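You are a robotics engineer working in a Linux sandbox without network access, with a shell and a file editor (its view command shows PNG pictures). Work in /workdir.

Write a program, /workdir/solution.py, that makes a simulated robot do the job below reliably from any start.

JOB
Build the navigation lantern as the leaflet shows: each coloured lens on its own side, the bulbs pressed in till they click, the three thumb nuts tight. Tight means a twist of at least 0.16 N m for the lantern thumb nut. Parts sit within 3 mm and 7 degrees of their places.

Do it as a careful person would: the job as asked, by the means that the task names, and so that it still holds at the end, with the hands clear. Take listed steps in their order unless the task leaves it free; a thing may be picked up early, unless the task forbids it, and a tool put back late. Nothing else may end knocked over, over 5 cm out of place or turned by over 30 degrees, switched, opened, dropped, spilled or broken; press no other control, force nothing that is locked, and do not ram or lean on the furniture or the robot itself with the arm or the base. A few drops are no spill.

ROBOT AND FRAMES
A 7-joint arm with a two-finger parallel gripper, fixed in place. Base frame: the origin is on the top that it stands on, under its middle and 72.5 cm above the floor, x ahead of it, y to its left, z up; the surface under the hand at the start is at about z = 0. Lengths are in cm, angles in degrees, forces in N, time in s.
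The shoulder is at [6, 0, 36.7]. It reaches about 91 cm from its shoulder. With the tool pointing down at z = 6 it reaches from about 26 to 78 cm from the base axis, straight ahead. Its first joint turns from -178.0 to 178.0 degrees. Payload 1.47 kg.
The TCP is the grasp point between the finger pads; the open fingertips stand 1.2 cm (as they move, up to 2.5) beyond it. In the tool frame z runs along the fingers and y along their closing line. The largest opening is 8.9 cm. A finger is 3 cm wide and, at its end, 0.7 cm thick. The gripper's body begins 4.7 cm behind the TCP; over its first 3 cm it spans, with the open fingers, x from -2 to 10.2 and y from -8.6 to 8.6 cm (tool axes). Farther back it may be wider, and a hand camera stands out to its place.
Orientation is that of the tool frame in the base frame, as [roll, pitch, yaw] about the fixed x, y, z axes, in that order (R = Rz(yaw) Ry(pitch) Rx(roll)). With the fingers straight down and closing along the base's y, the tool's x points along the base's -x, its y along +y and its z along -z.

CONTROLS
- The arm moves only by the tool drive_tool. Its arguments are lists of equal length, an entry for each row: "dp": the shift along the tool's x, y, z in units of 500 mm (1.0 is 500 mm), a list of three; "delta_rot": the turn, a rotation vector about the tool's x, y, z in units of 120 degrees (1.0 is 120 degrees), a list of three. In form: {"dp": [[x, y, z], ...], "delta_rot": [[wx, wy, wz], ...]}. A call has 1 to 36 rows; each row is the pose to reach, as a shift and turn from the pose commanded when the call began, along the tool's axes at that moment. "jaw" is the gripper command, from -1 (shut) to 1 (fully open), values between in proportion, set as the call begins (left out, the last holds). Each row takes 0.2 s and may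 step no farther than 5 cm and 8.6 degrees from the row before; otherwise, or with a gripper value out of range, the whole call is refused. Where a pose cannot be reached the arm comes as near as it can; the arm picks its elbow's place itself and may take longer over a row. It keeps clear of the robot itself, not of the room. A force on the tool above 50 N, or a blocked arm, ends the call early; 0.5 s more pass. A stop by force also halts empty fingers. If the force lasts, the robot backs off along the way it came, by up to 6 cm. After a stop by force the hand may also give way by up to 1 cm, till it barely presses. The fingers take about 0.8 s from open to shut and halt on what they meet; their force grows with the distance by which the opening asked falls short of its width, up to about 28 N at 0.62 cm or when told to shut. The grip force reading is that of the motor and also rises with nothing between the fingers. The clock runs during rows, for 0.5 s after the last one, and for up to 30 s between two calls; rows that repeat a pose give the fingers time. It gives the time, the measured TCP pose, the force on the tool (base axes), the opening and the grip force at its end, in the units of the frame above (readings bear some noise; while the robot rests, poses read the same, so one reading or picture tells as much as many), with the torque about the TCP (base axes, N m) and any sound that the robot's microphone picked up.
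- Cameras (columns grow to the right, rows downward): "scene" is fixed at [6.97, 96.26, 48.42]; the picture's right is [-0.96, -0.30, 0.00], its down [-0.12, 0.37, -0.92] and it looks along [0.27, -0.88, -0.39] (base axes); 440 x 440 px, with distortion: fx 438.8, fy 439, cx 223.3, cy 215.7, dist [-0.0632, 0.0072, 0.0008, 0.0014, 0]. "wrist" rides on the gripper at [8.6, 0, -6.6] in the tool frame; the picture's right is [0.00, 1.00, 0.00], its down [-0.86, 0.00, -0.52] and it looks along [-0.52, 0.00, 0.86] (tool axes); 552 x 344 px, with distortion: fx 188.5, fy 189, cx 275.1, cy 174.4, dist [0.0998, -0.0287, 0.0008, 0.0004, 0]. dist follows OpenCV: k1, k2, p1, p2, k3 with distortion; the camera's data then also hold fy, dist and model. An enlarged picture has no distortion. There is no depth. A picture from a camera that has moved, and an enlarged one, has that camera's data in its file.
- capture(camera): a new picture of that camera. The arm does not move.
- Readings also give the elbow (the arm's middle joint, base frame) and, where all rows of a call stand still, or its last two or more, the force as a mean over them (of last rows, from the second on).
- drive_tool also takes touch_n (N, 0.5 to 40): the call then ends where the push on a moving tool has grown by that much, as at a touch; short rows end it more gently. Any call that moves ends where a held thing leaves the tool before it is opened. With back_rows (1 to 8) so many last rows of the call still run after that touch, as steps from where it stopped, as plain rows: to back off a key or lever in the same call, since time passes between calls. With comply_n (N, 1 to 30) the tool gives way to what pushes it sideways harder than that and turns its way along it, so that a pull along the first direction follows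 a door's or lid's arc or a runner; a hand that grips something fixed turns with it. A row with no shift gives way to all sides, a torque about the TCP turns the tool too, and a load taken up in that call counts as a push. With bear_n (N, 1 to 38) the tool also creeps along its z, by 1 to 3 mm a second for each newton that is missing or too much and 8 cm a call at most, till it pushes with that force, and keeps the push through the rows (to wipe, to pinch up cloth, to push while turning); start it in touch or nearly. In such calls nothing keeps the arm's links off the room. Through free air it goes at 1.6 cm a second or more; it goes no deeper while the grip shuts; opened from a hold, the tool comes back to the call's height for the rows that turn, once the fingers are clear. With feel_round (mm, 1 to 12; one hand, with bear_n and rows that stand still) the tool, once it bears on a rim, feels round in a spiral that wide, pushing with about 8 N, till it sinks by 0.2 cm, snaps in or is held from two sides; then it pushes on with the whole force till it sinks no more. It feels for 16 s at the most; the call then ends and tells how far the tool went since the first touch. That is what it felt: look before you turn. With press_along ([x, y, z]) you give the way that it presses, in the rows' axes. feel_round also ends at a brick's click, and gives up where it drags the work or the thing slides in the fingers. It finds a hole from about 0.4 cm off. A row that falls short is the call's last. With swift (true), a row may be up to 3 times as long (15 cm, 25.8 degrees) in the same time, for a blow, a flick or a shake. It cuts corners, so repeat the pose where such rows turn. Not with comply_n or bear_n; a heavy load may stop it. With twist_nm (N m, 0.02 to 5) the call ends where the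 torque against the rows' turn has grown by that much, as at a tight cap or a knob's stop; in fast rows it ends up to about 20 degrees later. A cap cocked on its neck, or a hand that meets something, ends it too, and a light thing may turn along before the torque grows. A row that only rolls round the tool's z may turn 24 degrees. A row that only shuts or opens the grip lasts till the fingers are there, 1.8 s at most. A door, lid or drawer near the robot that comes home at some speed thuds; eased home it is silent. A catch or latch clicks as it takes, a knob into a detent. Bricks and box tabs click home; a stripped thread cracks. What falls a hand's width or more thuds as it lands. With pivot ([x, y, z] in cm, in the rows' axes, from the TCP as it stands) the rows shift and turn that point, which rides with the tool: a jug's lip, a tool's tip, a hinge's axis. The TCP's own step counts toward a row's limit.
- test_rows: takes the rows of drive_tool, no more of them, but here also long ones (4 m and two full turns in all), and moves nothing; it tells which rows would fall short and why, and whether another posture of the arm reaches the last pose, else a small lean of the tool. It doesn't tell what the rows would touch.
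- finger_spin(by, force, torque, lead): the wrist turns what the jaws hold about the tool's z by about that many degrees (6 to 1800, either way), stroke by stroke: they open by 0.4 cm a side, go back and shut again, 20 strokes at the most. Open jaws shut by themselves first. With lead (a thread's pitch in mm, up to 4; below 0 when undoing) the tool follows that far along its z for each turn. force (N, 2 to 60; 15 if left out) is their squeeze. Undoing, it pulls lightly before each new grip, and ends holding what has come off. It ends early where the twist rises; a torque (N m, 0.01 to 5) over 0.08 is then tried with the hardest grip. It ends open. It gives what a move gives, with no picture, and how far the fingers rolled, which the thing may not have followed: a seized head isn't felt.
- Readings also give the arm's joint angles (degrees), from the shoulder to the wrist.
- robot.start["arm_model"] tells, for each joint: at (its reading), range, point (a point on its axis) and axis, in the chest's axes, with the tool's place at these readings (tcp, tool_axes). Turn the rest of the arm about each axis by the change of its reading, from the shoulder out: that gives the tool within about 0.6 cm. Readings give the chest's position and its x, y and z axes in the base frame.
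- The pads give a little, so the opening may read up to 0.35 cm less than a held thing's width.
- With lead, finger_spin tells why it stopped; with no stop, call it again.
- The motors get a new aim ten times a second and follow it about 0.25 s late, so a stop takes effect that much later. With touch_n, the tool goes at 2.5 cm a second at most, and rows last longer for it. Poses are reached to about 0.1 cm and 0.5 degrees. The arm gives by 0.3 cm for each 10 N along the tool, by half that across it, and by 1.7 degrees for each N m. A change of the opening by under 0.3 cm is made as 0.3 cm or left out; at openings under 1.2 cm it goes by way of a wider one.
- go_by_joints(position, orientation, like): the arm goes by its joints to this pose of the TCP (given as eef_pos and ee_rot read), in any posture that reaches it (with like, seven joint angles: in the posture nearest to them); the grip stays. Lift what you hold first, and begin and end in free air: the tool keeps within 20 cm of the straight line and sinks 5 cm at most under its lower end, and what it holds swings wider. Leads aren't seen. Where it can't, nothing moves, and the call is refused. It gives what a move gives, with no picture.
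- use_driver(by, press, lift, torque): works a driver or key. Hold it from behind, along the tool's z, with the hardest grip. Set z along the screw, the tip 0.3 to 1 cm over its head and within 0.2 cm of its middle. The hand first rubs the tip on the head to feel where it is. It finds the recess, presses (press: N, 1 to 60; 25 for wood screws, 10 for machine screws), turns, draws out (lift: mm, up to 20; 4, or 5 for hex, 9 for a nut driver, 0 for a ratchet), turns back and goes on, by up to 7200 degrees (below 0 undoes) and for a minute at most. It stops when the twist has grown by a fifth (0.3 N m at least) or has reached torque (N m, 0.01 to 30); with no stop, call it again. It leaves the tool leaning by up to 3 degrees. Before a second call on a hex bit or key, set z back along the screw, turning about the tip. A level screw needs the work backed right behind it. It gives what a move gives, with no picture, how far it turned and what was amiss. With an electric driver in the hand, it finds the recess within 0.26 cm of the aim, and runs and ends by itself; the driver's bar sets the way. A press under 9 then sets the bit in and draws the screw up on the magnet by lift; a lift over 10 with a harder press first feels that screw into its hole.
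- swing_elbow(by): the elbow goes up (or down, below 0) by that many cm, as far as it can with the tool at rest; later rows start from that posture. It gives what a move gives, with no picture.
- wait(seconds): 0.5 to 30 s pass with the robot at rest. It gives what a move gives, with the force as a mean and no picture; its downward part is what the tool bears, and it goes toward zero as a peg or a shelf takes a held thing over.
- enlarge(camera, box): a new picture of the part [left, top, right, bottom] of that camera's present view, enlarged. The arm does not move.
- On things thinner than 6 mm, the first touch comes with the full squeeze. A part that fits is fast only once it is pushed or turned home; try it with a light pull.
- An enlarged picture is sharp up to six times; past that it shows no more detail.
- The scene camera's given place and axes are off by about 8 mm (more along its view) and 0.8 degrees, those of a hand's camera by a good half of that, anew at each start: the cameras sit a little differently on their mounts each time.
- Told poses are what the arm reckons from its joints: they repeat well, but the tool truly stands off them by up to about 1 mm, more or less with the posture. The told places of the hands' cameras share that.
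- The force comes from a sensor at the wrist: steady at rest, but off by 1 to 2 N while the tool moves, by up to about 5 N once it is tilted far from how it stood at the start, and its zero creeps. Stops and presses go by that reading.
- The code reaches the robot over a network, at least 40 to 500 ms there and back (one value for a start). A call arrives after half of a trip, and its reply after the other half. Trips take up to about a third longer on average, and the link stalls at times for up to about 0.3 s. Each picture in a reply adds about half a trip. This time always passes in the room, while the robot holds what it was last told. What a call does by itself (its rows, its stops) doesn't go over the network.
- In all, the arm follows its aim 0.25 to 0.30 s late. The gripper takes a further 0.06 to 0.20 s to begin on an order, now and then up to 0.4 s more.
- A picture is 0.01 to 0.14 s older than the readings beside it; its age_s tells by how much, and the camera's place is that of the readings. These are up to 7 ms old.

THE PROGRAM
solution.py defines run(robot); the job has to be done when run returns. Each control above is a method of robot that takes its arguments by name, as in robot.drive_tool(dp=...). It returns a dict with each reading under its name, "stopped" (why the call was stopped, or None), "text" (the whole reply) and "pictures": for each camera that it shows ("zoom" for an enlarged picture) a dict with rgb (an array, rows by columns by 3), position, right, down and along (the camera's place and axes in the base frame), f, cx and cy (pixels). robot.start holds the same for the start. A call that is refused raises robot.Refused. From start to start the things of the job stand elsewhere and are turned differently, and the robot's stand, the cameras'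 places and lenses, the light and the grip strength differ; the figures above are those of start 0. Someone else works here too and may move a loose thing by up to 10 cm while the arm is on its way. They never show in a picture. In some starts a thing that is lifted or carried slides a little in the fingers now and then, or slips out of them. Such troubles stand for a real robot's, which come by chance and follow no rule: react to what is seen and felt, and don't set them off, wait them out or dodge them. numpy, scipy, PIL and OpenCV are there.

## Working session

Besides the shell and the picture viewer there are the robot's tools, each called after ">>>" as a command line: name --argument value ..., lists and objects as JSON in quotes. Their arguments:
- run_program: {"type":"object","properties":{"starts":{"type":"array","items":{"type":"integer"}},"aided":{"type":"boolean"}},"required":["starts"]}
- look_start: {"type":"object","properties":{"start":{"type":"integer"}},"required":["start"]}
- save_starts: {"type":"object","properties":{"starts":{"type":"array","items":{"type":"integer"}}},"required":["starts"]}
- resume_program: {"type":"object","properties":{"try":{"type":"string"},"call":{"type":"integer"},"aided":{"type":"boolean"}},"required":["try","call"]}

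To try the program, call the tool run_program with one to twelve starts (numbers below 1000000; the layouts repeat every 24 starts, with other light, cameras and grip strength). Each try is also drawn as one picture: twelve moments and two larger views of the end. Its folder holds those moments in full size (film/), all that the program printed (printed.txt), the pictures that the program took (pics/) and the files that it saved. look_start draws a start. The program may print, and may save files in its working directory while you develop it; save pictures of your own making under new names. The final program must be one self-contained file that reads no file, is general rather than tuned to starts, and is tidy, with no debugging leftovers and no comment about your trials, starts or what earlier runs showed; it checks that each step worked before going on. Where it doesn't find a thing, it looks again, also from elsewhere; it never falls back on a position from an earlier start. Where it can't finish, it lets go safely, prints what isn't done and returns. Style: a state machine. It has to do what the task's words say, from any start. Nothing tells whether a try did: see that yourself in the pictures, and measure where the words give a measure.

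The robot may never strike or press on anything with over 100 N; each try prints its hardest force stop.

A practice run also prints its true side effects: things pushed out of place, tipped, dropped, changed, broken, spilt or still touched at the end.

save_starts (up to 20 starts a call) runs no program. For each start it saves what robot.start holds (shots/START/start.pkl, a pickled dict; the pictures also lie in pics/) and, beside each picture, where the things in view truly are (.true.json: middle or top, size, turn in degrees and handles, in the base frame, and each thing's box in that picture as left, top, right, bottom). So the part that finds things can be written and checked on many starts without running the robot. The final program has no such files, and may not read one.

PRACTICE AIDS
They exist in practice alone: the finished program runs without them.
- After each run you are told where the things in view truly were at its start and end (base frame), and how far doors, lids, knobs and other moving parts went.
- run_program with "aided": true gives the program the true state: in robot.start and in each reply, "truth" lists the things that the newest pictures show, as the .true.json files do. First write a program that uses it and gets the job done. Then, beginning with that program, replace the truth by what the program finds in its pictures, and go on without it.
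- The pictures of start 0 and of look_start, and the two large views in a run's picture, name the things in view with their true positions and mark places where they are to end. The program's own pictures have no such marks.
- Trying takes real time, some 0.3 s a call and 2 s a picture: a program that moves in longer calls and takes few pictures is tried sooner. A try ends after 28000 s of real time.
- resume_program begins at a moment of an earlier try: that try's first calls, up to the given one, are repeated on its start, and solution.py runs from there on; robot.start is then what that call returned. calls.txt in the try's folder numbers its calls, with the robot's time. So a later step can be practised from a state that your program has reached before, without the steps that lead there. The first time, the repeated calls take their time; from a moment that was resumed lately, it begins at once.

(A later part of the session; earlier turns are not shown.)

>>> run_program --starts '[130,131,132,133,134,135,136,137,138,139,140,141]' --aided false

```text
start 130: the program ran to its end; ended at 1886 s after 850 calls; force stops 0; side effects: none; picture: runs/046_start130/film.png
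truly, at the start (base frame, cm): lantern base middle [28.7, -32.8, 7.5], turned -90.0 degrees; red port lens middle [20.5, -17.0, 3.2], turned -90.0 degrees; light screen middle [20.5, -50.5, 3.1], turned -90.0 degrees; white stern lens middle [25.8, -11.6, 3.2], turned 83.0 degrees; light screen middle [20.5, -58.5, 3.1], turned -90.0 degrees; green starboard lens middle [20.5, -3.5, 3.2], turned -90.0 degrees; light screen middle [20.5, -66.5, 3.1], turned -90.0 degrees; middle deck middle [38.3, -53.2, 2.6], turned -90.0 degrees; round anchor lens middle [33.5, -18.4, 3.2], turned -79.0 degrees; lantern top middle [44.5, -0.6, 2.3], turned 14.0 degrees; lantern bulb middle [32.7, -69.6, 1.7], turned 69.0 degrees; lantern bulb middle [36.1, -67.2, 1.7], turned -65.0 degrees; lantern bulb middle [26.5, -61.5, 2.7], turned -90.0 degrees; lantern bulb middle [29.9, -75.5, 0.8], turned -113.0 degrees; lantern thumb nut middle [32.5, -64.5, 1.7], turned -90.0 degrees; lantern thumb nut middle [23.8, -46.2, 1.7], turned 38.0 degrees
truly, at the end (base frame, cm): lantern base middle [28.7, -32.8, 7.5], turned -90.0 degrees; red port lens middle [26.1, -36.7, 5.7], turned 146.0 degrees; white stern lens middle [32.8, -32.7, 5.6], turned -89.0 degrees; green starboard lens middle [26.1, -29.1, 5.6], turned 34.0 degrees; middle deck middle [28.6, -32.7, 8.8], turned -90.0 degrees; round anchor lens middle [28.6, -32.6, 10.6], turned -103.0 degrees; lantern top middle [28.6, -32.8, 14.1], turned -91.0 degrees; lantern thumb nut middle [30.7, -37.8, 14.1], turned -87.0 degrees; lantern thumb nut middle [23.3, -32.8, 14.1], turned 45.0 degrees; lantern thumb nut middle [30.7, -27.8, 14.1], turned -127.0 degrees; leaflet middle [59.5, -36.5, 13.3], turned -92.0 degrees; bulb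 board middle [31.5, -59.0, 1.1], turned -90.0 degrees; lens board middle [31.5, -10.0, 0.8], turned -90.0 degrees
The lantern is built and its three nuts are tight.

start 131: the program ran to its end; ended at 1898 s after 810 calls; force stops 0; side effects: none; picture: runs/046_start131/film.png
truly, at the start (base frame, cm): lantern base middle [29.2, -35.3, 7.5], turned -92.0 degrees; red port lens middle [20.5, -15.7, 3.2], turned -90.0 degrees; light screen middle [20.5, -50.5, 3.1], turned -90.0 degrees; white stern lens middle [36.0, -16.0, 3.2], turned 106.0 degrees; light screen middle [20.5, -58.5, 3.1], turned -90.0 degrees; green starboard lens middle [20.6, -2.2, 3.2], turned -90.0 degrees; light screen middle [20.5, -66.5, 3.1], turned -90.0 degrees; middle deck middle [38.3, -53.2, 2.6], turned -90.0 degrees; round anchor lens middle [44.1, -23.0, 2.8], turned 120.0 degrees; lantern top middle [36.4, 3.3, 2.8], turned -30.0 degrees; lantern bulb middle [56.0, -65.4, 0.8], turned 0.0 degrees; lantern bulb middle [26.5, -55.5, 2.7], turned -90.0 degrees; lantern bulb middle [26.5, -61.5, 2.7], turned -90.0 degrees; lantern bulb middle [29.1, -69.0, 1.7], turned -154.0 degrees; lantern thumb nut middle [32.5, -64.5, 1.7], turned -90.0 degrees; lantern thumb nut middle [36.9, -65.0, 1.7], turned 99.0 degrees
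truly, at the end (base frame, cm): lantern base middle [29.2, -35.3, 7.5], turned -92.0 degrees; red port lens middle [26.6, -39.0, 5.7], turned 144.0 degrees; white stern lens middle [33.3, -35.5, 5.6], turned -92.0 degrees; middle deck middle [29.2, -35.4, 8.8], turned -92.0 degrees; round anchor lens middle [29.2, -35.4, 10.6], turned 130.0 degrees; lantern top middle [29.1, -35.3, 14.1], turned -92.0 degrees; lantern thumb nut middle [23.8, -35.1, 14.1], turned -82.0 degrees; lantern thumb nut middle [31.1, -40.4, 14.2], turned 171.0 degrees; lantern thumb nut middle [31.5, -30.4, 14.1], turned -150.0 degrees; bulb board middle [31.5, -59.0, 1.1], turned -90.0 degrees; lens board middle [31.6, -8.8, 0.8], turned -90.0 degrees; leaflet middle [59.7, -34.6, 13.3], turned -91.0 degrees
The lantern is built and its three nuts are tight.

start 132: the program ran to its end; ended at 1645 s after 859 calls; force stops 0; side effects: none; picture: runs/046_start132/film.png
truly, at the start (base frame, cm): lantern base middle [29.5, -24.5, 7.5], turned -90.0 degrees; red port lens middle [20.5, -7.0, 3.2], turned -90.0 degrees; light screen middle [20.5, -40.5, 3.1], turned -90.0 degrees; white stern lens middle [26.6, -6.5, 3.2], turned -90.0 degrees; light screen middle [20.5, -48.5, 3.1], turned -90.0 degrees; green starboard lens middle [20.5, 6.5, 3.2], turned -90.0 degrees; light screen middle [20.5, -56.5, 3.1], turned -90.0 degrees; middle deck middle [38.3, -43.2, 2.6], turned -90.0 degrees; round anchor lens middle [38.4, -11.2, 3.2], turned 146.0 degrees; lantern top middle [41.6, 13.8, 2.5], turned -55.0 degrees; lantern bulb middle [26.5, -39.5, 2.7], turned -90.0 degrees; lantern bulb middle [26.5, -45.5, 2.7], turned -90.0 degrees; lantern bulb middle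 [36.7, -60.2, 1.7], turned 34.0 degrees; lantern bulb middle [29.8, -52.8, 1.7], turned -59.0 degrees; lantern thumb nut middle [34.3, -53.7, 1.7], turned -30.0 degrees; lantern thumb nut middle [45.7, -62.8, 1.1], turned 3.0 degrees
truly, at the end (base frame, cm): lantern base middle [29.5, -24.5, 7.5], turned -90.0 degrees; red port lens middle [27.1, -28.4, 5.6], turned 148.0 degrees; white stern lens middle [33.7, -24.6, 5.6], turned -90.0 degrees; middle deck middle [29.5, -24.5, 8.8], turned -90.0 degrees; round anchor lens middle [29.5, -24.5, 10.6], turned 116.0 degrees; lantern top middle [29.5, -24.6, 14.1], turned -90.0 degrees; lantern thumb nut middle [24.1, -24.5, 14.1], turned 114.0 degrees; lantern thumb nut middle [31.5, -19.5, 14.1], turned -102.0 degrees; lantern thumb nut middle [31.6, -29.5, 14.1], turned 96.0 degrees; lens board middle [31.5, 0.0, 0.8], turned -90.0 degrees; leaflet middle [59.8, -21.8, 13.3], turned -91.0 degrees; bulb board middle [31.5, -49.0, 1.1], turned -90.0 degrees
The lantern is built and its three nuts are tight.

start 133: the program ran to its end; ended at 2233 s after 1095 calls; force stops 0; side effects: none; picture: runs/046_start133/film.png
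truly, at the start (base frame, cm): lantern base middle [29.5, -14.5, 7.5], turned -90.0 degrees; red port lens middle [19.9, 3.2, 3.2], turned -91.0 degrees; light screen middle [20.5, -30.5, 3.1], turned -90.0 degrees; white stern lens middle [29.1, 13.3, 3.2], turned 52.0 degrees; light screen middle [20.5, -38.5, 3.1], turned -90.0 degrees; green starboard lens middle [20.2, 16.7, 3.2], turned -91.0 degrees; light screen middle [20.5, -46.5, 3.1], turned -90.0 degrees; middle deck middle [38.3, -33.2, 2.6], turned -90.0 degrees; round anchor lens middle [40.9, -0.9, 3.2], turned -16.0 degrees; lantern top middle [44.8, 20.8, 2.2], turned -55.0 degrees; lantern bulb middle [24.3, -24.3, 0.8], turned 50.0 degrees; lantern bulb middle [26.5, -35.5, 2.7], turned -90.0 degrees; lantern bulb middle [29.6, -31.2, 1.7], turned -4.0 degrees; lantern bulb middle [31.8, -50.6, 1.7], turned 10.0 degrees; lantern thumb nut middle [37.7, -45.2, 1.7], turned 89.0 degrees; lantern thumb nut middle [40.2, -50.8, 1.7], turned 39.0 degrees
truly, at the end (base frame, cm): lantern base middle [29.5, -14.5, 7.5], turned -90.0 degrees; red port lens middle [27.0, -18.3, 5.6], turned 146.0 degrees; white stern lens middle [33.7, -14.5, 5.6], turned -90.0 degrees; light screen middle [30.5, -17.1, 5.6], turned 112.0 degrees; middle deck middle [29.4, -14.4, 8.8], turned -90.0 degrees; round anchor lens middle [29.4, -14.3, 10.6], turned -66.0 degrees; lantern top middle [29.5, -14.4, 14.1], turned -90.0 degrees; lantern thumb nut middle [24.1, -14.5, 14.1], turned -82.0 degrees; lantern thumb nut middle [31.6, -9.5, 14.1], turned -90.0 degrees; lantern thumb nut middle [31.6, -19.5, 14.1], turned 127.0 degrees; leaflet middle [58.8, -17.6, 13.3], turned -88.0 degrees; bulb board middle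 [31.5, -39.0, 1.1], turned -90.0 degrees; lens board middle [31.1, 10.0, 0.8], turned -91.0 degrees
The lantern is built and its three nuts are tight.

start 134: the program ran to its end; ended at 1801 s after 850 calls; force stops 0; side effects: none; picture: runs/046_start134/film.png
truly, at the start (base frame, cm): lantern base middle [29.5, -24.5, 7.5], turned -90.0 degrees; red port lens middle [20.3, -7.7, 3.2], turned -87.0 degrees; light screen middle [20.5, -40.5, 3.1], turned -90.0 degrees; white stern lens middle [25.1, 8.5, 3.2], turned -101.0 degrees; light screen middle [20.5, -48.5, 3.1], turned -90.0 degrees; green starboard lens middle [19.7, 5.8, 3.2], turned -87.0 degrees; light screen middle [20.5, -56.5, 3.1], turned -90.0 degrees; middle deck middle [38.3, -43.2, 2.6], turned -90.0 degrees; round anchor lens middle [37.7, -9.8, 3.2], turned 142.0 degrees; lantern top middle [38.0, 6.9, 2.9], turned 63.0 degrees; lantern bulb middle [26.5, -39.5, 2.7], turned -90.0 degrees; lantern bulb middle [33.5, -63.0, 0.8], turned -98.0 degrees; lantern bulb middle [32.3, -68.4, 0.8], turned -118.0 degrees; lantern bulb middle [28.7, -63.1, 1.3], turned -56.0 degrees; lantern thumb nut middle [41.2, -61.1, 1.7], turned 78.0 degrees; lantern thumb nut middle [46.4, -58.1, 0.9], turned 81.0 degrees
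truly, at the end (base frame, cm): lantern base middle [29.5, -24.5, 7.5], turned -90.0 degrees; red port lens middle [27.0, -28.3, 5.6], turned 146.0 degrees; white stern lens middle [33.6, -24.5, 5.6], turned -90.0 degrees; middle deck middle [29.4, -24.5, 8.8], turned -90.0 degrees; round anchor lens middle [29.4, -24.4, 10.6], turned 119.0 degrees; lantern top middle [29.5, -24.5, 14.1], turned -91.0 degrees; lantern thumb nut middle [31.5, -29.5, 14.1], turned 78.0 degrees; lantern thumb nut middle [31.6, -19.5, 14.1], turned 32.0 degrees; lantern thumb nut middle [24.1, -24.5, 14.1], turned 63.0 degrees; lens board middle [31.0, -0.2, 0.8], turned -87.0 degrees; bulb board middle [31.5, -49.0, 1.1], turned -90.0 degrees; leaflet middle [59.1, -24.7, 13.3], turned -88.0 degrees
The lantern is built and its three nuts are tight.

start 135: the program ran to its end; ended at 2375 s after 1601 calls; force stops 0; side effects: none; picture: runs/046_start135/film.png
truly, at the start (base frame, cm): lantern base middle [34.8, -4.9, 7.5], turned 88.0 degrees; red port lens middle [18.9, 14.6, 3.2], turned -94.0 degrees; light screen middle [20.5, -20.5, 3.1], turned -90.0 degrees; white stern lens middle [25.0, 14.7, 3.2], turned -94.0 degrees; light screen middle [20.5, -28.5, 3.1], turned -90.0 degrees; green starboard lens middle [19.9, 28.1, 3.2], turned -94.0 degrees; light screen middle [20.5, -36.5, 3.1], turned -90.0 degrees; middle deck middle [38.3, -23.2, 2.6], turned -90.0 degrees; round anchor lens middle [39.7, 9.2, 3.2], turned -178.0 degrees; lantern top middle [35.4, 30.4, 2.9], turned -108.0 degrees; lantern bulb middle [25.7, -17.0, 1.7], turned -27.0 degrees; lantern bulb middle [26.5, -25.5, 2.7], turned -90.0 degrees; lantern bulb middle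 [49.7, -36.2, 0.8], turned 132.0 degrees; lantern bulb middle [30.0, -39.2, 1.7], turned 34.0 degrees; lantern thumb nut middle [36.2, -32.5, 1.7], turned -162.0 degrees; lantern thumb nut middle [39.3, -41.3, 1.7], turned -28.0 degrees
truly, at the end (base frame, cm): lantern base middle [34.8, -4.9, 7.5], turned 88.0 degrees; red port lens middle [18.9, 14.6, 3.2], turned -94.0 degrees; light screen middle [20.5, -20.6, 3.1], turned -90.0 degrees; white stern lens middle [25.0, 14.7, 3.2], turned -94.0 degrees; light screen middle [20.5, -28.6, 3.1], turned -90.0 degrees; green starboard lens middle [19.9, 28.1, 3.2], turned -94.0 degrees; light screen middle [20.5, -36.4, 3.1], turned -90.0 degrees; middle deck middle [38.2, -23.3, 2.6], turned -90.0 degrees; round anchor lens middle [39.7, 9.2, 3.2], turned -178.0 degrees; lantern top middle [35.4, 30.4, 2.9], turned -108.0 degrees; lantern bulb middle [25.6, -17.0, 1.7], turned -27.0 degrees; lantern bulb middle [36.4, -2.7, 5.2], turned -55.0 degrees; lantern bulb middle [36.2, -7.3, 5.2], turned 65.0 degrees; lantern bulb middle [32.0, -4.8, 5.2], turned 73.0 degrees; lantern thumb nut middle [36.2, -32.6, 1.7], turned -162.0 degrees; lantern thumb nut middle [39.3, -41.4, 1.7], turned -28.0 degrees
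Giving up: the light screen was picked up many times in vain. Not done: light screen, light screen, light screen, green starboard lens, white stern lens, red port lens, middle deck, bulb, round anchor lens, lantern top, thumb nut, thumb nut, thumb nut, tightening the nuts.

start 136: the program ran to its end; ended at 2607 s after 1139 calls; force stops 0; side effects: none; picture: runs/046_start136/film.png
truly, at the start (base frame, cm): lantern base middle [29.5, -14.5, 7.5], turned -90.0 degrees; red port lens middle [19.4, 6.2, 3.2], turned -93.0 degrees; light screen middle [20.5, -30.5, 3.1], turned -90.0 degrees; white stern lens middle [31.7, 1.8, 3.2], turned -165.0 degrees; light screen middle [20.5, -38.5, 3.1], turned -90.0 degrees; green starboard lens middle [18.5, 16.7, 3.2], turned -89.0 degrees; light screen middle [20.5, -46.5, 3.1], turned -90.0 degrees; middle deck middle [38.3, -33.2, 2.6], turned -90.0 degrees; round anchor lens middle [41.6, -1.3, 3.2], turned 113.0 degrees; lantern top middle [37.1, 15.6, 2.9], turned -6.0 degrees; lantern bulb middle [26.5, -29.5, 2.7], turned -90.0 degrees; lantern bulb middle [28.7, -25.2, 1.4], turned 54.0 degrees; lantern bulb middle [32.7, -51.8, 1.7], turned 6.0 degrees; lantern bulb middle [31.2, -48.2, 1.7], turned -26.0 degrees; lantern thumb nut middle [35.6, -43.7, 1.7], turned -133.0 degrees; lantern thumb nut middle [38.5, -51.4, 1.7], turned -95.0 degrees
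truly, at the end (base frame, cm): lantern base middle [29.5, -14.5, 7.5], turned -90.0 degrees; red port lens middle [27.0, -18.3, 5.6], turned 147.0 degrees; white stern lens middle [33.6, -14.5, 5.6], turned -90.0 degrees; middle deck middle [29.5, -14.5, 8.8], turned -90.0 degrees; round anchor lens middle [29.4, -14.5, 10.6], turned 67.0 degrees; lantern top middle [29.3, -14.4, 14.1], turned -90.0 degrees; lantern thumb nut middle [24.1, -14.5, 14.1], turned 73.0 degrees; lantern thumb nut middle [31.6, -19.5, 14.1], turned -144.0 degrees; lantern thumb nut middle [31.5, -9.5, 14.1], turned -43.0 degrees; bulb board middle [31.6, -39.0, 1.1], turned -90.0 degrees; lens board middle [29.7, 10.5, 0.8], turned -89.0 degrees; leaflet middle [58.3, -18.5, 13.3], turned -86.0 degrees
The lantern is built and its three nuts are tight.

start 137: the program ran to its end; ended at 1822 s after 808 calls; force stops 0; side effects: none; picture: runs/046_start137/film.png
truly, at the start (base frame, cm): lantern base middle [29.5, 45.5, 7.5], turned -90.0 degrees; red port lens middle [19.8, 62.2, 3.2], turned -86.0 degrees; light screen middle [20.5, 29.5, 3.1], turned -90.0 degrees; white stern lens middle [34.6, 63.8, 3.2], turned 179.0 degrees; light screen middle [20.5, 21.5, 3.1], turned -90.0 degrees; green starboard lens middle [18.9, 75.7, 3.2], turned -86.0 degrees; light screen middle [20.5, 13.5, 3.1], turned -90.0 degrees; middle deck middle [38.3, 26.8, 2.6], turned -90.0 degrees; round anchor lens middle [43.4, 56.1, 2.8], turned -106.0 degrees; lantern top middle [30.7, 78.4, 2.7], turned 164.0 degrees; lantern bulb middle [26.5, 30.5, 2.7], turned -90.0 degrees; lantern bulb middle [40.2, 11.0, 1.7], turned -166.0 degrees; lantern bulb middle [45.3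, 10.6, 1.7], turned 94.0 degrees; lantern bulb middle [31.4, 3.5, 0.8], turned 121.0 degrees; lantern thumb nut middle [35.4, 16.2, 1.7], turned -177.0 degrees; lantern thumb nut middle [42.6, 16.7, 1.7], turned 55.0 degrees
truly, at the end (base frame, cm): lantern base middle [29.5, 45.5, 7.5], turned -90.0 degrees; white stern lens middle [33.7, 45.6, 5.6], turned -90.0 degrees; green starboard lens middle [27.0, 49.4, 5.6], turned 33.0 degrees; middle deck middle [29.4, 45.4, 8.8], turned -90.0 degrees; round anchor lens middle [29.4, 45.4, 10.6], turned -145.0 degrees; lantern top middle [29.6, 45.5, 14.1], turned -90.0 degrees; lantern thumb nut middle [31.6, 40.5, 14.1], turned 51.0 degrees; lantern thumb nut middle [24.1, 45.5, 14.1], turned -114.0 degrees; lantern thumb nut middle [31.6, 50.5, 14.1], turned -135.0 degrees; bulb board middle [31.5, 21.0, 1.1], turned -90.0 degrees; leaflet middle [58.3, 50.4, 13.3], turned -91.0 degrees; lens board middle [30.4, 69.9, 0.8], turned -86.0 degrees
The lantern is built and its three nuts are tight.

start 138: the program ran to its end; ended at 1965 s after 882 calls; force stops 0; side effects: none; picture: runs/046_start138/film.png
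truly, at the start (base frame, cm): lantern base middle [30.5, -32.9, 7.5], turned -88.0 degrees; red port lens middle [20.5, -17.0, 3.2], turned -90.0 degrees; light screen middle [20.5, -50.5, 3.1], turned -90.0 degrees; white stern lens middle [26.6, -16.5, 3.2], turned -90.0 degrees; light screen middle [20.5, -58.5, 3.1], turned -90.0 degrees; green starboard lens middle [20.5, -3.5, 3.2], turned -90.0 degrees; light screen middle [20.5, -66.5, 3.1], turned -90.0 degrees; middle deck middle [38.3, -53.2, 2.6], turned -90.0 degrees; round anchor lens middle [45.2, -22.9, 2.8], turned 30.0 degrees; lantern top middle [43.5, -2.2, 2.5], turned 157.0 degrees; lantern bulb middle [25.1, -45.5, 1.5], turned 90.0 degrees; lantern bulb middle [26.5, -55.5, 2.7], turned -90.0 degrees; lantern bulb middle [36.1, -65.6, 1.7], turned 43.0 degrees; lantern bulb middle [30.7, -69.3, 1.7], turned 68.0 degrees; lantern thumb nut middle [29.2, -50.4, 1.7], turned -2.0 degrees; lantern thumb nut middle [42.6, -70.3, 1.7], turned -80.0 degrees
truly, at the end (base frame, cm): lantern base middle [30.5, -32.9, 7.5], turned -88.0 degrees; red port lens middle [28.1, -36.8, 5.7], turned 149.0 degrees; green starboard lens middle [27.7, -29.2, 5.6], turned 36.0 degrees; middle deck middle [30.5, -32.8, 8.8], turned -88.0 degrees; round anchor lens middle [30.5, -32.7, 10.6], turned 20.0 degrees; lantern top middle [30.4, -32.9, 14.1], turned -88.0 degrees; lantern thumb nut middle [25.1, -33.1, 14.1], turned -71.0 degrees; lantern thumb nut middle [32.3, -27.8, 14.1], turned -176.0 degrees; lantern thumb nut middle [32.7, -37.8, 14.1], turned 110.0 degrees; lens board middle [31.5, -10.0, 0.8], turned -90.0 degrees; leaflet middle [59.9, -34.2, 13.3], turned -90.0 degrees; bulb board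 middle [31.4, -59.0, 1.1], turned -90.0 degrees
The lantern is built and its three nuts are tight.

start 139: the program ran to its end; ended at 1664 s after 812 calls; force stops 0; side effects: none; picture: runs/046_start139/film.png
truly, at the start (base frame, cm): lantern base middle [36.5, -28.7, 7.5], turned -174.0 degrees; red port lens middle [54.3, -21.1, 3.2], turned 177.0 degrees; light screen middle [19.5, -20.5, 3.1], turned -180.0 degrees; white stern lens middle [64.2, -27.3, 3.2], turned 161.0 degrees; light screen middle [11.5, -20.5, 3.1], turned -180.0 degrees; green starboard lens middle [67.7, -21.7, 3.2], turned 177.0 degrees; light screen middle [3.5, -20.5, 3.1], turned -180.0 degrees; middle deck middle [16.8, -38.3, 2.6], turned -180.0 degrees; round anchor lens middle [52.5, -39.2, 3.2], turned -177.0 degrees; lantern top middle [72.6, -41.8, 2.8], turned -33.0 degrees; lantern bulb middle [20.5, -26.5, 2.7], turned -180.0 degrees; lantern bulb middle [26.3, -22.4, 0.8], turned 13.0 degrees; lantern bulb middle [2.7, -53.9, 0.8], turned 104.0 degrees; lantern bulb middle [-4.6, -30.0, 0.8], turned -19.0 degrees; lantern thumb nut middle [5.5, -32.5, 1.7], turned -180.0 degrees; lantern thumb nut middle [6.0, -45.0, 1.7], turned 45.0 degrees
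truly, at the end (base frame, cm): lantern base middle [36.5, -28.7, 7.5], turned -174.0 degrees; white stern lens middle [36.9, -32.8, 5.6], turned -174.0 degrees; green starboard lens middle [40.0, -25.8, 5.6], turned -50.0 degrees; middle deck middle [36.5, -28.6, 8.8], turned -174.0 degrees; round anchor lens middle [36.5, -28.7, 10.6], turned -166.0 degrees; lantern top middle [36.6, -28.7, 14.1], turned -174.0 degrees; lantern thumb nut middle [31.7, -31.3, 14.1], turned -15.0 degrees; lantern thumb nut middle [35.9, -23.3, 14.1], turned -53.0 degrees; lantern thumb nut middle [41.7, -30.2, 14.1], turned -144.0 degrees; bulb board middle [11.0, -31.5, 1.1], turned -180.0 degrees; lens board middle [60.7, -32.4, 0.8], turned 177.0 degrees; leaflet middle [35.5, -59.5, 13.3], turned -180.0 degrees
The lantern is built and its three nuts are tight.

start 140: the program ran to its end; ended at 1968 s after 910 calls; force stops 0; side effects: none; picture: runs/046_start140/film.png
truly, at the start (base frame, cm): lantern base middle [25.4, -28.3, 7.5], turned -94.0 degrees; red port lens middle [15.5, -12.0, 3.2], turned -90.0 degrees; light screen middle [15.5, -45.5, 3.1], turned -90.0 degrees; white stern lens middle [32.8, -6.6, 3.2], turned -164.0 degrees; light screen middle [15.5, -53.5, 3.1], turned -90.0 degrees; light screen middle [15.5, -61.5, 3.1], turned -90.0 degrees; middle deck middle [31.0, -46.6, 2.6], turned 83.0 degrees; round anchor lens middle [21.6, -11.5, 3.2], turned -31.0 degrees; lantern top middle [31.6, 6.3, 2.9], turned 178.0 degrees; lantern bulb middle [21.5, -44.5, 2.7], turned -90.0 degrees; lantern bulb middle [45.7, -56.7, 0.8], turned 50.0 degrees; lantern bulb middle [33.0, -57.2, 1.7], turned -2.0 degrees; lantern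 bulb middle [23.9, -71.5, 0.8], turned 3.0 degrees; lantern thumb nut middle [35.8, -63.8, 1.7], turned -175.0 degrees; lantern thumb nut middle [31.2, -61.8, 1.7], turned -3.0 degrees; lantern thumb nut middle [37.0, -60.0, 1.7], turned -90.0 degrees
truly, at the end (base frame, cm): lantern base middle [25.4, -28.3, 7.5], turned -94.0 degrees; red port lens middle [22.6, -31.8, 5.6], turned 142.0 degrees; white stern lens middle [29.6, -28.7, 5.6], turned -95.0 degrees; middle deck middle [25.3, -28.2, 8.8], turned -95.0 degrees; round anchor lens middle [25.4, -28.3, 10.6], turned -96.0 degrees; lantern top middle [25.4, -28.3, 14.1], turned -95.0 degrees; lantern thumb nut middle [27.8, -23.5, 14.2], turned -59.0 degrees; lantern thumb nut middle [20.0, -27.9, 14.2], turned 82.0 degrees; lantern thumb nut middle [27.1, -33.4, 14.1], turned 136.0 degrees; leaflet middle [53.5, -21.1, 13.3], turned -87.0 degrees; lens board middle [26.5, -5.0, 0.8], turned -90.0 degrees; bulb board middle [26.5, -54.0, 1.1], turned -90.0 degrees
The lantern is built and its three nuts are tight.

start 141: the program ran to its end; ended at 1861 s after 801 calls; force stops 0; side effects: none; picture: runs/046_start141/film.png
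truly, at the start (base frame, cm): lantern base middle [31.5, -14.9, 7.5], turned -87.0 degrees; red port lens middle [18.8, 6.6, 3.2], turned -97.0 degrees; light screen middle [20.5, -30.5, 3.1], turned -90.0 degrees; white stern lens middle [26.0, 21.5, 3.2], turned -75.0 degrees; light screen middle [20.5, -38.5, 3.1], turned -90.0 degrees; green starboard lens middle [20.4, 20.0, 3.2], turned -97.0 degrees; light screen middle [20.5, -46.5, 3.1], turned -90.0 degrees; middle deck middle [38.3, -33.2, 2.6], turned -90.0 degrees; round anchor lens middle [31.7, 6.0, 3.2], turned -18.0 degrees; lantern top middle [45.5, 17.1, 2.2], turned -18.0 degrees; lantern bulb middle [24.0, -27.3, 1.7], turned -2.0 degrees; lantern bulb middle [29.0, -37.1, 1.7], turned 57.0 degrees; lantern bulb middle [26.5, -41.5, 2.7], turned -90.0 degrees; lantern bulb middle [30.5, -46.2, 1.7], turned -15.0 degrees; lantern thumb nut middle [43.7, -49.1, 1.7], turned 47.0 degrees; lantern thumb nut middle [35.4, -47.1, 1.7], turned -70.0 degrees
truly, at the end (base frame, cm): lantern base middle [31.4, -14.9, 7.5], turned -87.0 degrees; red port lens middle [29.2, -18.8, 5.6], turned 149.0 degrees; white stern lens middle [35.7, -14.7, 5.6], turned -88.0 degrees; middle deck middle [31.5, -14.9, 8.8], turned -87.0 degrees; round anchor lens middle [31.6, -14.9, 10.6], turned -90.0 degrees; lantern top middle [31.5, -14.9, 14.1], turned -87.0 degrees; lantern thumb nut middle [33.2, -9.8, 14.1], turned -85.0 degrees; lantern thumb nut middle [26.1, -15.2, 14.1], turned 168.0 degrees; lantern thumb nut middle [33.8, -19.8, 14.1], turned 84.0 degrees; bulb board middle [31.5, -39.0, 1.1], turned -90.0 degrees; leaflet middle [58.2, -19.7, 13.3], turned -92.0 degrees; lens board middle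 [30.6, 12.3, 0.8], turned -97.0 degrees
The lantern is built and its three nuts are tight.
```

```bash
cd /workdir && ls runs/046_start135 && cat runs/046_start135/printed.txt | head -50 && wc -l runs/046_start135/calls.txt && ls runs/046_start135/pics | wc -l && for s in 130 131 132 133 134 136 137 138 139 140 141; do echo "== $s"; cat runs/046_start$s/printed.txt; done
```

```text
calls.txt
film
film.png
pics
printed.txt
solution.py
Giving up: the light screen was picked up many times in vain. Not done: light screen, light screen, light screen, green starboard lens, white stern lens, red port lens, middle deck, bulb, round anchor lens, lantern top, thumb nut, thumb nut, thumb nut, tightening the nuts.
1601 runs/046_start135/calls.txt
1340
== 130
The lantern is built and its three nuts are tight.
== 131
The lantern is built and its three nuts are tight.
== 132
The lantern is built and its three nuts are tight.
== 133
The lantern is built and its three nuts are tight.
== 134
The lantern is built and its three nuts are tight.
== 136
The lantern is built and its three nuts are tight.
== 137
The lantern is built and its three nuts are tight.
== 138
The lantern is built and its three nuts are tight.
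== 139
The lantern is built and its three nuts are tight.
== 140
The lantern is built and its three nuts are tight.
== 141
The lantern is built and its three nuts are tight.
```

View /workdir/runs/046_start135/film.png

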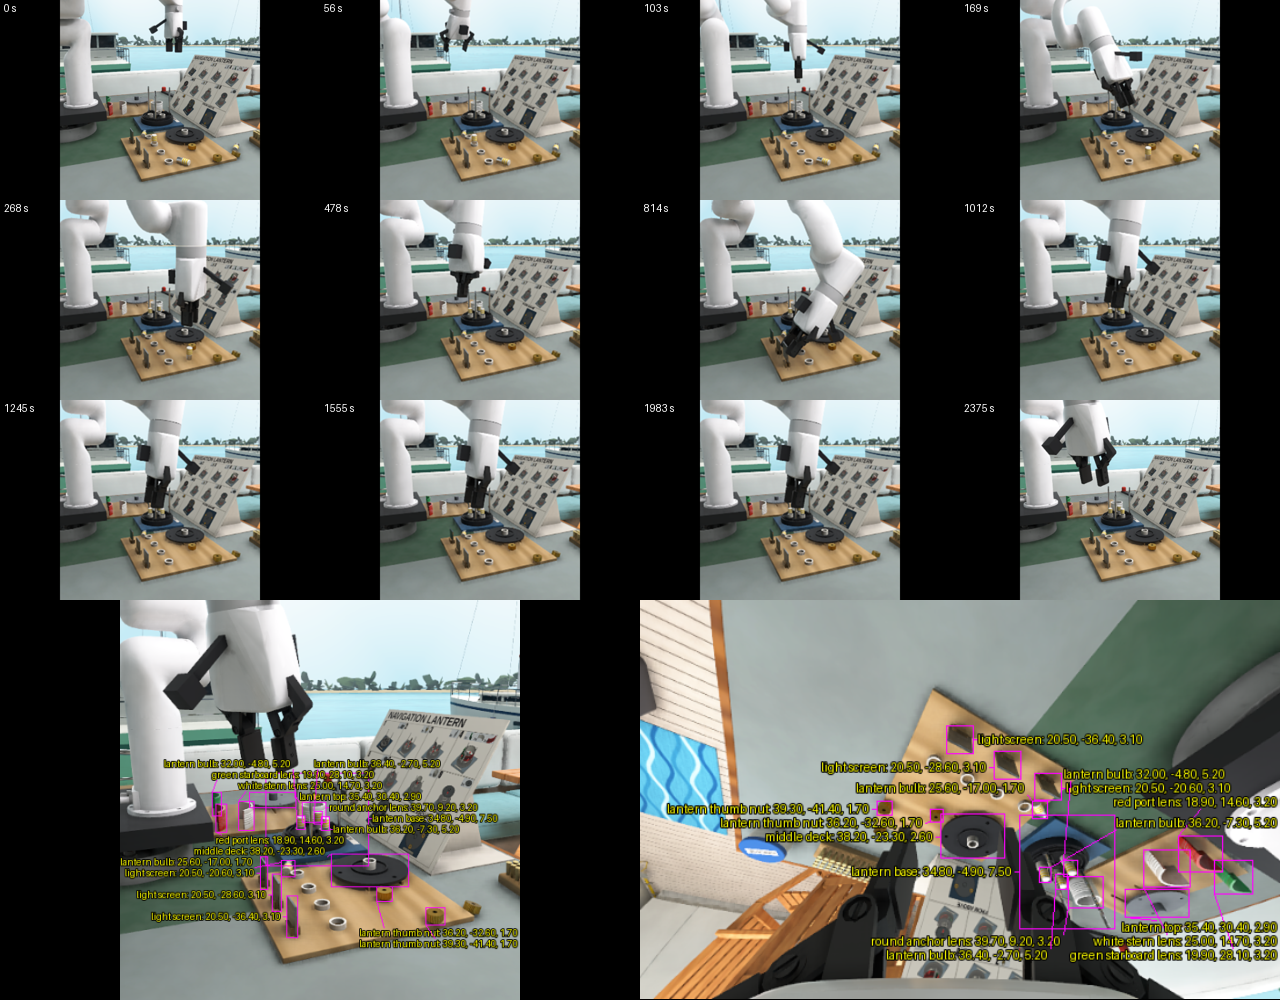

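```bash
cd /workdir && cat src/l_build.py
```

```text
# -------------------------------------------------------------------------------------------------- state machine

class State(Enum):
    """Each state is handled by the builder's method of the same name, which gives the next state."""
    SURVEY = 'survey'
    CHOOSE = 'choose'
    PICK = 'pick'
    CARRY = 'carry'
    SEAT = 'seat'
    PARK = 'park'
    CHECK = 'check'
    PRESS = 'press'
    RUN_DOWN = 'run_down'
    TIGHTEN = 'tighten'
    RECOVER = 'recover'
    DONE = 'done'


# Where to try next when a part does not go in. It is least certain along x, which is the camera's direction.
NUDGES = [np.eye(4)] + [rigid((sign * x, sign * y, 0), (0, 0, sign * turn)) for x, y, turn in (
    (0.1, 0, 0), (0.2, 0, 0), (0, 0.1, 0), (0, 0, 1), (0.32, 0, 0), (0, 0.2, 0), (0, 0, 2)) for sign in (1, -1)]
# How far a seated part's middle, and its farthest point, may seem to be off. A nut is only set on its rod at first.
TOLERANCES = {NUT: (0.8, 0.8), RED_LENS: (0.25, 0.42), GREEN_LENS: (0.25, 0.42), WHITE_LENS: (0.25, 0.42)}
# How far a part that was felt into its seat is trusted to sit there; a screen hardly shows in the dark lantern.
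TRUST = {SCREEN: 0.25, DECK: 0, NUT: 0}
TIGHTENING_TORQUE = 0.24
MOST_PICKS, MOST_SETBACKS, MOST_STATES = 24, 28, 260


class Builder:
    def __init__(self, robot):
        self.arm = Arm(robot)
        self.mover = Mover(self.arm, Camera(robot, self.arm), [])
        self.scout, self.hand = Scout(self.mover), Hand(self.mover)
        self.planner = Planner(self.mover, self.scout)
        self.seated, self.last_seen, self.tight = [], [], []
        self.thing = self.move = self.goals = self.goal = None
        self.surveyed = False
        self.counts = Counter()

    def run(self):
        state = State.SURVEY
        state = DEBUG.resume(self) or state  # DEBUG
        try:
            while state is not State.DONE:
                DEBUG.say('==', state.name, len(self.seated))  # DEBUG
                DEBUG.watch()  # DEBUG
                if self.count('states') > MOST_STATES:
                    raise Stuck('a step makes no headway')
                try:
                    state = getattr(self, state.value)()
                except (Setback, self.arm.robot.Refused) as setback:
                    DEBUG.say('SETBACK', setback); DEBUG.checkpoint(self, 'setback')  # DEBUG
                    self.counts['misfits'] += state in (State.SEAT, State.CHECK)
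                    if self.count('setbacks') > MOST_SETBACKS:
                        raise Stuck(setback) from None
                    state = State.RECOVER
            print('The lantern is built and its three nuts are tight.')
        except Stuck as reason:
            left = [step.shape.name for step in STEPS[len(self.seated):]] + ['tightening the nuts']
            print(f'Giving up: {reason}. Not done: {", ".join(left)}.')
        self.leave()

    def count(self, event):
        """Counts an event within the present step."""
        self.counts[event] += 1
        return self.counts[event]

    @property
    def step(self):
        return STEPS[len(self.seated)]

    def seats(self):
        return seat_goals(self.step, self.scout.all(self.step.carrier)[0])

    def loose(self, shape):
        return [thing for thing in self.scout.all(shape) if thing not in self.seated]

    def survey(self):
        self.scout.survey()
        self.surveyed = True
        return State.CHOOSE

    def choose(self):
        """Finds a part for the next step, and a way to pick it up."""
        DEBUG.checkpoint(self, 'choose')  # DEBUG
        if len(self.seated) == len(STEPS) and DEBUG.EARLY: return State.DONE  # DEBUG
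        if len(self.seated) == len(STEPS):
            return State.RUN_DOWN
        shape = self.step.shape
        if not self.loose(shape):
            self.scout.hunt(shape, self.last_seen[-1:])
        parts = sorted(self.loose(shape), key=lambda thing: (thing is not self.thing, thing.tilt > 20,
                                                             awkwardness(thing.middle)))
        for self.thing in parts:
            if not self.scout.inspect(self.thing):
                self.last_seen.append(self.thing.middle)
                raise Setback(f'the {shape.name} has gone from its place')
            self.goals = self.seats()
            self.goal = min(self.goals.poses, key=lambda pose: unlikeness(shape, pose, self.thing.pose))
            if self.verdict(self.thing.pose) is not State.CHOOSE:
                return State.CHECK
            self.move = self.planner.plan(self.thing, self.goals)
            if self.move:
                return State.PICK
        for self.thing in parts:
            self.move = self.planner.shifting(self.thing, self.goals)
            if self.move:
                return State.PICK
        if self.count('deadlocks') % 2 == 0:
            self.mover.things[:] = [thing for thing in self.mover.things if thing not in parts]
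        raise Setback(f'no way to grasp the {shape.name}')

    def pick(self):
        if self.count('picks') > MOST_PICKS:
            raise Stuck(f'the {self.thing.shape.name} was picked up many times in vain')
        self.counts['tries'] = self.counts['slides'] = 0
        self.arm.clicked = False
        with self.planner.trying(self.thing.pose @ self.move.grasp):
            self.hand.pick(self.thing, self.move)
        return State.CARRY

    def carry(self):
        """Takes the held part over its seat if the grasp allows, else over a place to set it down."""
        if self.knows_grasp():
            self.count('doubts')
            self.hand.measure()
            self.counts['doubts'] = 0
        self.take_over(self.places())
        return State.SEAT if self.goals.carrier else State.PARK

    def places(self):
        """Where the held part may go, best first."""
        if self.knows_grasp():
            if self.counts['tries'] < len(NUDGES):
                yield self.seats()
            if self.counts['tries'] < 2 * len(NUDGES):
                yield self.planner.standing(self.thing)
        if self.move.goal[2, 3] < FLOOR_TOP - 0.3 and self.thing.shape is not SCREEN:
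            yield ranked([self.move.goal])
        yield self.planner.lying(self.thing)
        yield self.any_place()

    def any_place(self):
        return self.planner.parking(self.thing, headings(self.arm.pose @ self.mover.held.pose))

    def take_over(self, choices):
        """Takes the held part over the best goal of the first choice that has one in reach."""
        held, least = self.mover.held, -0.13 if self.counts['picks'] < 2 else -0.25
        for self.goals in choices:
            self.goal = self.planner.placing(inv(held.pose), held.grip, self.goals, self.mover.obstacles(), least)[1]
            if self.goal is not None:
                with self.planner.trying(self.goal @ inv(held.pose)):
                    return self.mover.travel(shift(z=self.goals.rise) @ self.goal @ inv(held.pose))
        raise Setback(f'no place for the {self.thing.shape.name}')

    def knows_grasp(self):
        return not self.move.grip.play and self.counts['doubts'] < 2

    def has_slid(self):
        """Whether the part has slid in the fingers, so that its way must be planned anew."""
        return self.knows_grasp() and self.hand.measure() and self.count('slides') < 4

    def sight(self):
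        """The shift of the seat as it is seen from here."""
        carrier = self.goals.carrier
        shape = CUP_RINGS if carrier.shape is PARTS_BOARD else SOCKETS if len(self.seated) < 9 else carrier.shape
        middle = apply(carrier.pose, shape.edges[:, :3].mean(0))
        picture = self.mover.camera.shoot(middle, 5 if shape is SOCKETS else 11)
        obstacles = Obstacles([thing for thing in self.mover.things if thing is not carrier])
        pose = fit(shape, carrier.pose, [picture], (0.15, 0.15, 0.01, 0, 0, 0.3), 0.2, obstacles=obstacles)
        score = support(shape, pose, [picture], obstacles)
        DEBUG.note('sight', shape, pose, [picture], score, (pose - carrier.pose)[:3, 3], turn_of(pose @ inv(carrier.pose)))  # DEBUG
        if score < 0.35 and len(self.seated) < 3 and self.thing.middle[2] > DECK_SEAT + 2:
            self.counts['misfits'] += 3
            raise Setback('the sockets are not where they were')
        return np.eye(4) if shape is BASE or score < 0.45 else pose @ inv(carrier.pose)

    def seat(self):
        """Lines the held part up with its seat by sight, and feels it in."""
        shape, entry, home, hand = self.thing.shape, self.goals.entry, self.goals.home, self.hand
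        for height in (entry + 0.7, entry + 0.4):
            if self.has_slid():
                return State.CARRY
            seat = self.sight() @ self.goal
            frame = rigid(seat[:3, 3]) @ spin(bearing(self.arm.aim[:3, 1]) + 90)
            goal = frame @ NUDGES[self.counts['tries'] % len(NUDGES)] @ inv(frame) @ seat
            if hand.lower(goal, height, 4) > height + 0.25:
                self.planner.shunned.append(self.arm.aim)
                self.counts['tries'] += len(NUDGES) // 2 + 1
                raise Setback(f'the {shape.name} met something over its seat')
        if shape is BULB:
            height = hand.lower(goal, -0.2, 15)
        else:
            height = hand.lower(goal, max(entry - 0.8, -0.15), 3)
            if height < entry - 0.2:
                height = hand.lower(goal, -0.15, 3 if shape in (NUT, SCREEN) else 7)
        if height > home:
            hand.withdraw(entry + 0.7 - height)
            return State.SEAT if self.count('tries') % len(NUDGES) else State.CARRY
        hand.release(APPROACH)
        self.thing.pose = self.goal = seat
        return State.CHOOSE if self.goals.carrier.shape is PARTS_BOARD else State.CHECK

    def park(self):
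        """Sets the held part down on a board, to grasp it anew."""
        if self.has_slid():
            return State.CARRY
        self.hand.lower(self.goal, -0.3 if self.goal[2, 3] < 1 else 0.0, 3)
        self.hand.release(APPROACH)
        self.counts['doubts'] = 0
        return State.CHOOSE

    def verdict(self, pose):
        """What a part in that pose calls for: CHECK if it sits in its seat, PRESS if it stands in it, else CHOOSE."""
        shape = self.thing.shape
        off = apply(pose, shape.middle) - apply(self.goal, shape.middle)
        if shape is BULB and norm(off[:2]) < 0.35 and abs(off[2]) < 1.3 and not (self.arm.clicked and off[2] < 0.25):
            return State.PRESS
        middle, farthest = TOLERANCES.get(shape, (0.25, 0.3))
        return State.CHECK if norm(off) < middle and unlikeness(shape, pose, self.goal) < farthest else State.CHOOSE

    def check(self):
        """Looks whether the part sits in its seat: from where the hand is, and in doubt from two sides."""
        thing, shape = self.thing, self.thing.shape
        picture, obstacles = self.hand.picture_of(shape, self.goal), self.mover.obstacles(thing)
        pose = fit(shape, self.goal, [picture], (0.1, 0.1, 0.2, 2, 2, 2), 0.25, obstacles=obstacles)
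        score = support(shape, pose, [picture], obstacles)
        DEBUG.note('check', shape, pose, [picture], score, (pose - self.goal)[:3, 3], unlikeness(shape, pose, self.goal))  # DEBUG
        if score < 0.5 or unlikeness(shape, pose, self.goal) > 0.2 or shape is DECK:
            thing.pose = self.goal
            if not self.scout.inspect(thing, trust=TRUST.get(shape, 0.05)):
                self.last_seen.append(thing.middle)
                raise Setback(f'the {shape.name} is not in its seat')
            pose = thing.pose
        if self.verdict(pose) is State.PRESS:
            return State.PRESS
        if self.verdict(pose) is State.CHOOSE:
            raise Setback(f'the {shape.name} does not sit right')
        thing.pose = pose if shape in (DECK, NUT) else self.goal
        self.seated.append(thing)
        self.arm.clicked = False
        self.counts.clear()
        self.planner.shunned.clear()
        return State.CHOOSE

    def press(self):
        """Presses a bulb that stands in its socket home with the fingertips."""
        if self.count('presses') > 3:
            raise Stuck('a bulb does not click home')
        grip = Grip(None, None, 0.0, 0.0)
        grasp = shift(z=BULB.cloud[:, 2].max() + tip_reach(0)) @ DOWN
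        goal = self.planner.placing(grasp, grip, self.seats(), self.mover.obstacles(self.thing))[1]
        if goal is None:
            raise Setback('no way to press the bulb')
        self.arm.jaw(0)
        self.mover.travel(shift(z=3) @ goal @ grasp)
        self.arm.clicked = False
        self.arm.drive([goal @ grasp], step=0.5, touch_n=6)
        self.arm.press(3.0)
        self.hand.withdraw(APPROACH)
        return State.CHECK

    def turn_nut(self, nut, angle):
        """Screws a nut on by about that angle or till it is tight: how far it turned, and whether it is tight."""
        grip = NUT.grips[0]
        nut.pose = rigid(nut.pose[:3, 3])
        self.hand.reach_for(nut, self.planner.screwing(nut, grip), grip)
        turned, tight = 0.0, False
        while turned < angle - 20 and not tight:
            rolled, tight = self.arm.screw(min(angle - turned, 1000), TIGHTENING_TORQUE)
            DEBUG.say('screwed', rolled, tight, self.arm.pose[:3, 3])  # DEBUG
            if rolled < 5 and not tight:
                raise Setback('the fingers did not turn the nut')
            turned += rolled
        nut.pose = shift(z=-THREAD_PITCH * turned / 360) @ nut.pose
        self.hand.withdraw(APPROACH)
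        return turned, tight

    def run_down(self):
        """Runs the nuts down till just over the top, which one nut alone would tip."""
        for nut in self.scout.all(NUT):
            if not self.scout.inspect(nut):
                raise Stuck('a nut has left its rod')
            play = nut.middle[2] - NUT.middle[2] - NUT_SEAT
            if play > 0.2:
                self.turn_nut(nut, (play - 0.08) / THREAD_PITCH * 360)
                return State.RUN_DOWN
        return State.TIGHTEN

    def tighten(self):
        """Tightens the nuts in turn, till none of the three turns any more."""
        nuts = self.scout.all(NUT)
        turns = self.count('turns')
        if turns > 24:
            raise Stuck('the nuts do not come tight')
        turned, tight = self.turn_nut(nuts[turns % 3], 360)
        self.tight = self.tight + [turned] if tight and turned < 30 else [turned] * tight
        return State.DONE if len(self.tight) == 3 else State.TIGHTEN

    def recover(self):
        """Takes the hand up, and goes on with what it holds or starts the step anew."""
        self.arm.rest()
        if self.mover.held and not self.hand.holds():
            self.thing.pose = self.arm.pose @ self.mover.held.pose
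            self.last_seen.append(self.thing.middle)
            self.mover.things.remove(self.thing)
            self.mover.held = None
        if self.arm.aim[2, 3] < 22:
            self.hand.withdraw(APPROACH)
        if self.counts['misfits'] > 2:
            self.counts['misfits'] = 0
            self.scout.follow(self.scout.all(BASE)[0], self.seated)
        return State.CARRY if self.mover.held else State.CHOOSE if self.surveyed else State.SURVEY

    def leave(self):
        """Sets down whatever is still held, and takes the hand clear."""
        if self.hand.holds():
            with contextlib.suppress(Setback):
                self.take_over([self.any_place()])
            self.arm.drive([shift(z=-self.arm.aim[2, 3]) @ self.arm.aim], step=0.5, touch_n=3)
            self.hand.release(APPROACH)
        self.hand.withdraw(6)


def run(robot):
    Builder(robot).run()
```

```bash
cd /workdir && sed -n 150,330p runs/046_start135/calls.txt | cut -c1-170
```

```text
150 208.3 s go_by_joints
151 210.5 s drive_tool
152 211.3 s drive_tool
153 212.1 s drive_tool
154 212.9 s drive_tool
155 213.8 s drive_tool
156 214.6 s drive_tool
157 215.8 s drive_tool
158 215.9 s enlarge
159 217.0 s drive_tool
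160 217.9 s drive_tool
161 220.4 s go_by_joints
162 220.6 s enlarge
163 223.9 s go_by_joints
164 223.9 s enlarge
165 228.5 s drive_tool
166 233.8 s go_by_joints
167 234.9 s drive_tool
168 235.0 s enlarge
169 237.6 s drive_tool
170 238.8 s drive_tool
171 240.0 s drive_tool
172 240.1 s enlarge
173 243.2 s drive_tool
174 247.3 s go_by_joints
175 249.1 s drive_tool
176 249.2 s enlarge
177 253.1 s drive_tool
178 254.3 s drive_tool
179 256.3 s drive_tool
180 257.4 s drive_tool
181 258.8 s drive_tool
182 260.6 s go_by_joints
183 260.8 s enlarge
184 263.1 s go_by_joints
185 263.2 s enlarge
186 266.4 s drive_tool
187 268.3 s go_by_joints
188 269.1 s drive_tool
189 269.2 s enlarge
190 271.8 s drive_tool
191 273.0 s drive_tool
192 274.2 s drive_tool
193 274.3 s enlarge
194 276.7 s drive_tool
195 278.5 s go_by_joints
196 278.6 s enlarge
197 279.6 s enlarge
198 284.3 s drive_tool
199 285.5 s drive_tool
200 285.6 s enlarge
201 286.5 s enlarge
202 287.4 s drive_tool
203 289.1 s drive_tool
204 290.1 s drive_tool
205 291.3 s drive_tool
206 291.5 s enlarge
207 292.9 s drive_tool
208 294.2 s drive_tool
209 296.3 s drive_tool
210 297.1 s drive_tool
211 297.9 s drive_tool
212 298.8 s drive_tool
213 299.6 s drive_tool
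214 300.4 s drive_tool
215 301.2 s drive_tool
216 302.4 s drive_tool
217 302.5 s enlarge
218 304.0 s drive_tool
219 306.8 s go_by_joints
220 306.9 s enlarge
221 310.0 s go_by_joints
222 310.1 s enlarge
223 331.5 s go_by_joints
224 331.6 s enlarge
225 333.8 s go_by_joints
226 333.9 s enlarge
227 355.2 s go_by_joints
228 355.3 s enlarge
229 358.7 s go_by_joints
230 358.8 s enlarge
231 390.0 s wait
232 391.2 s drive_tool
233 392.3 s drive_tool
234 392.4 s enlarge
235 394.6 s go_by_joints
236 394.8 s enlarge
237 418.0 s go_by_joints
238 418.1 s enlarge
239 420.5 s go_by_joints
240 420.6 s enlarge
241 444.5 s go_by_joints
242 444.6 s enlarge
243 446.8 s go_by_joints
244 446.9 s enlarge
245 478.1 s wait
246 479.3 s drive_tool
247 481.2 s go_by_joints
248 481.3 s enlarge
249 481.4 s enlarge
250 481.6 s enlarge
251 481.8 s enlarge
252 482.1 s enlarge
253 483.3 s enlarge
254 484.6 s enlarge
255 485.9 s enlarge
256 487.3 s enlarge
257 488.8 s enlarge
258 490.3 s enlarge
259 493.0 s go_by_joints
260 493.1 s enlarge
261 495.4 s go_by_joints
262 495.5 s enlarge
263 527.0 s drive_tool
264 529.5 s go_by_joints
265 530.6 s drive_tool
266 530.7 s enlarge
267 533.2 s drive_tool
268 534.4 s drive_tool
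269 535.8 s drive_tool
270 535.9 s enlarge
271 537.4 s drive_tool
272 537.6 s enlarge
273 538.4 s enlarge
274 540.1 s drive_tool
275 540.2 s enlarge
276 541.2 s enlarge
277 542.1 s drive_tool
278 543.3 s drive_tool
279 544.1 s drive_tool
280 544.2 s enlarge
281 545.2 s enlarge
282 546.3 s drive_tool
283 546.4 s enlarge
284 547.1 s enlarge
285 548.0 s drive_tool
286 549.2 s drive_tool
287 550.5 s drive_tool
288 551.5 s drive_tool
289 552.7 s drive_tool
290 553.7 s drive_tool
291 555.0 s drive_tool
292 556.6 s go_by_joints
293 556.7 s enlarge
294 559.0 s go_by_joints
295 559.1 s enlarge
296 590.0 s drive_tool
297 591.5 s go_by_joints
298 592.5 s drive_tool
299 592.6 s enlarge
300 595.1 s drive_tool
301 596.3 s drive_tool
302 597.5 s drive_tool
303 597.7 s enlarge
304 599.4 s drive_tool
305 599.5 s enlarge
306 600.5 s enlarge
307 602.3 s drive_tool
308 602.4 s enlarge
309 603.3 s enlarge
310 604.2 s drive_tool
311 605.3 s drive_tool
312 606.1 s drive_tool
313 606.2 s enlarge
314 607.1 s enlarge
315 608.0 s drive_tool
316 608.1 s enlarge
317 609.2 s enlarge
318 610.1 s drive_tool
319 611.3 s drive_tool
320 612.6 s drive_tool
321 613.6 s drive_tool
322 614.8 s drive_tool
323 615.9 s drive_tool
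324 617.0 s drive_tool
325 618.7 s go_by_joints
326 618.8 s enlarge
327 621.1 s go_by_joints
328 621.2 s enlarge
329 652.1 s drive_tool
330 653.5 s go_by_joints
```

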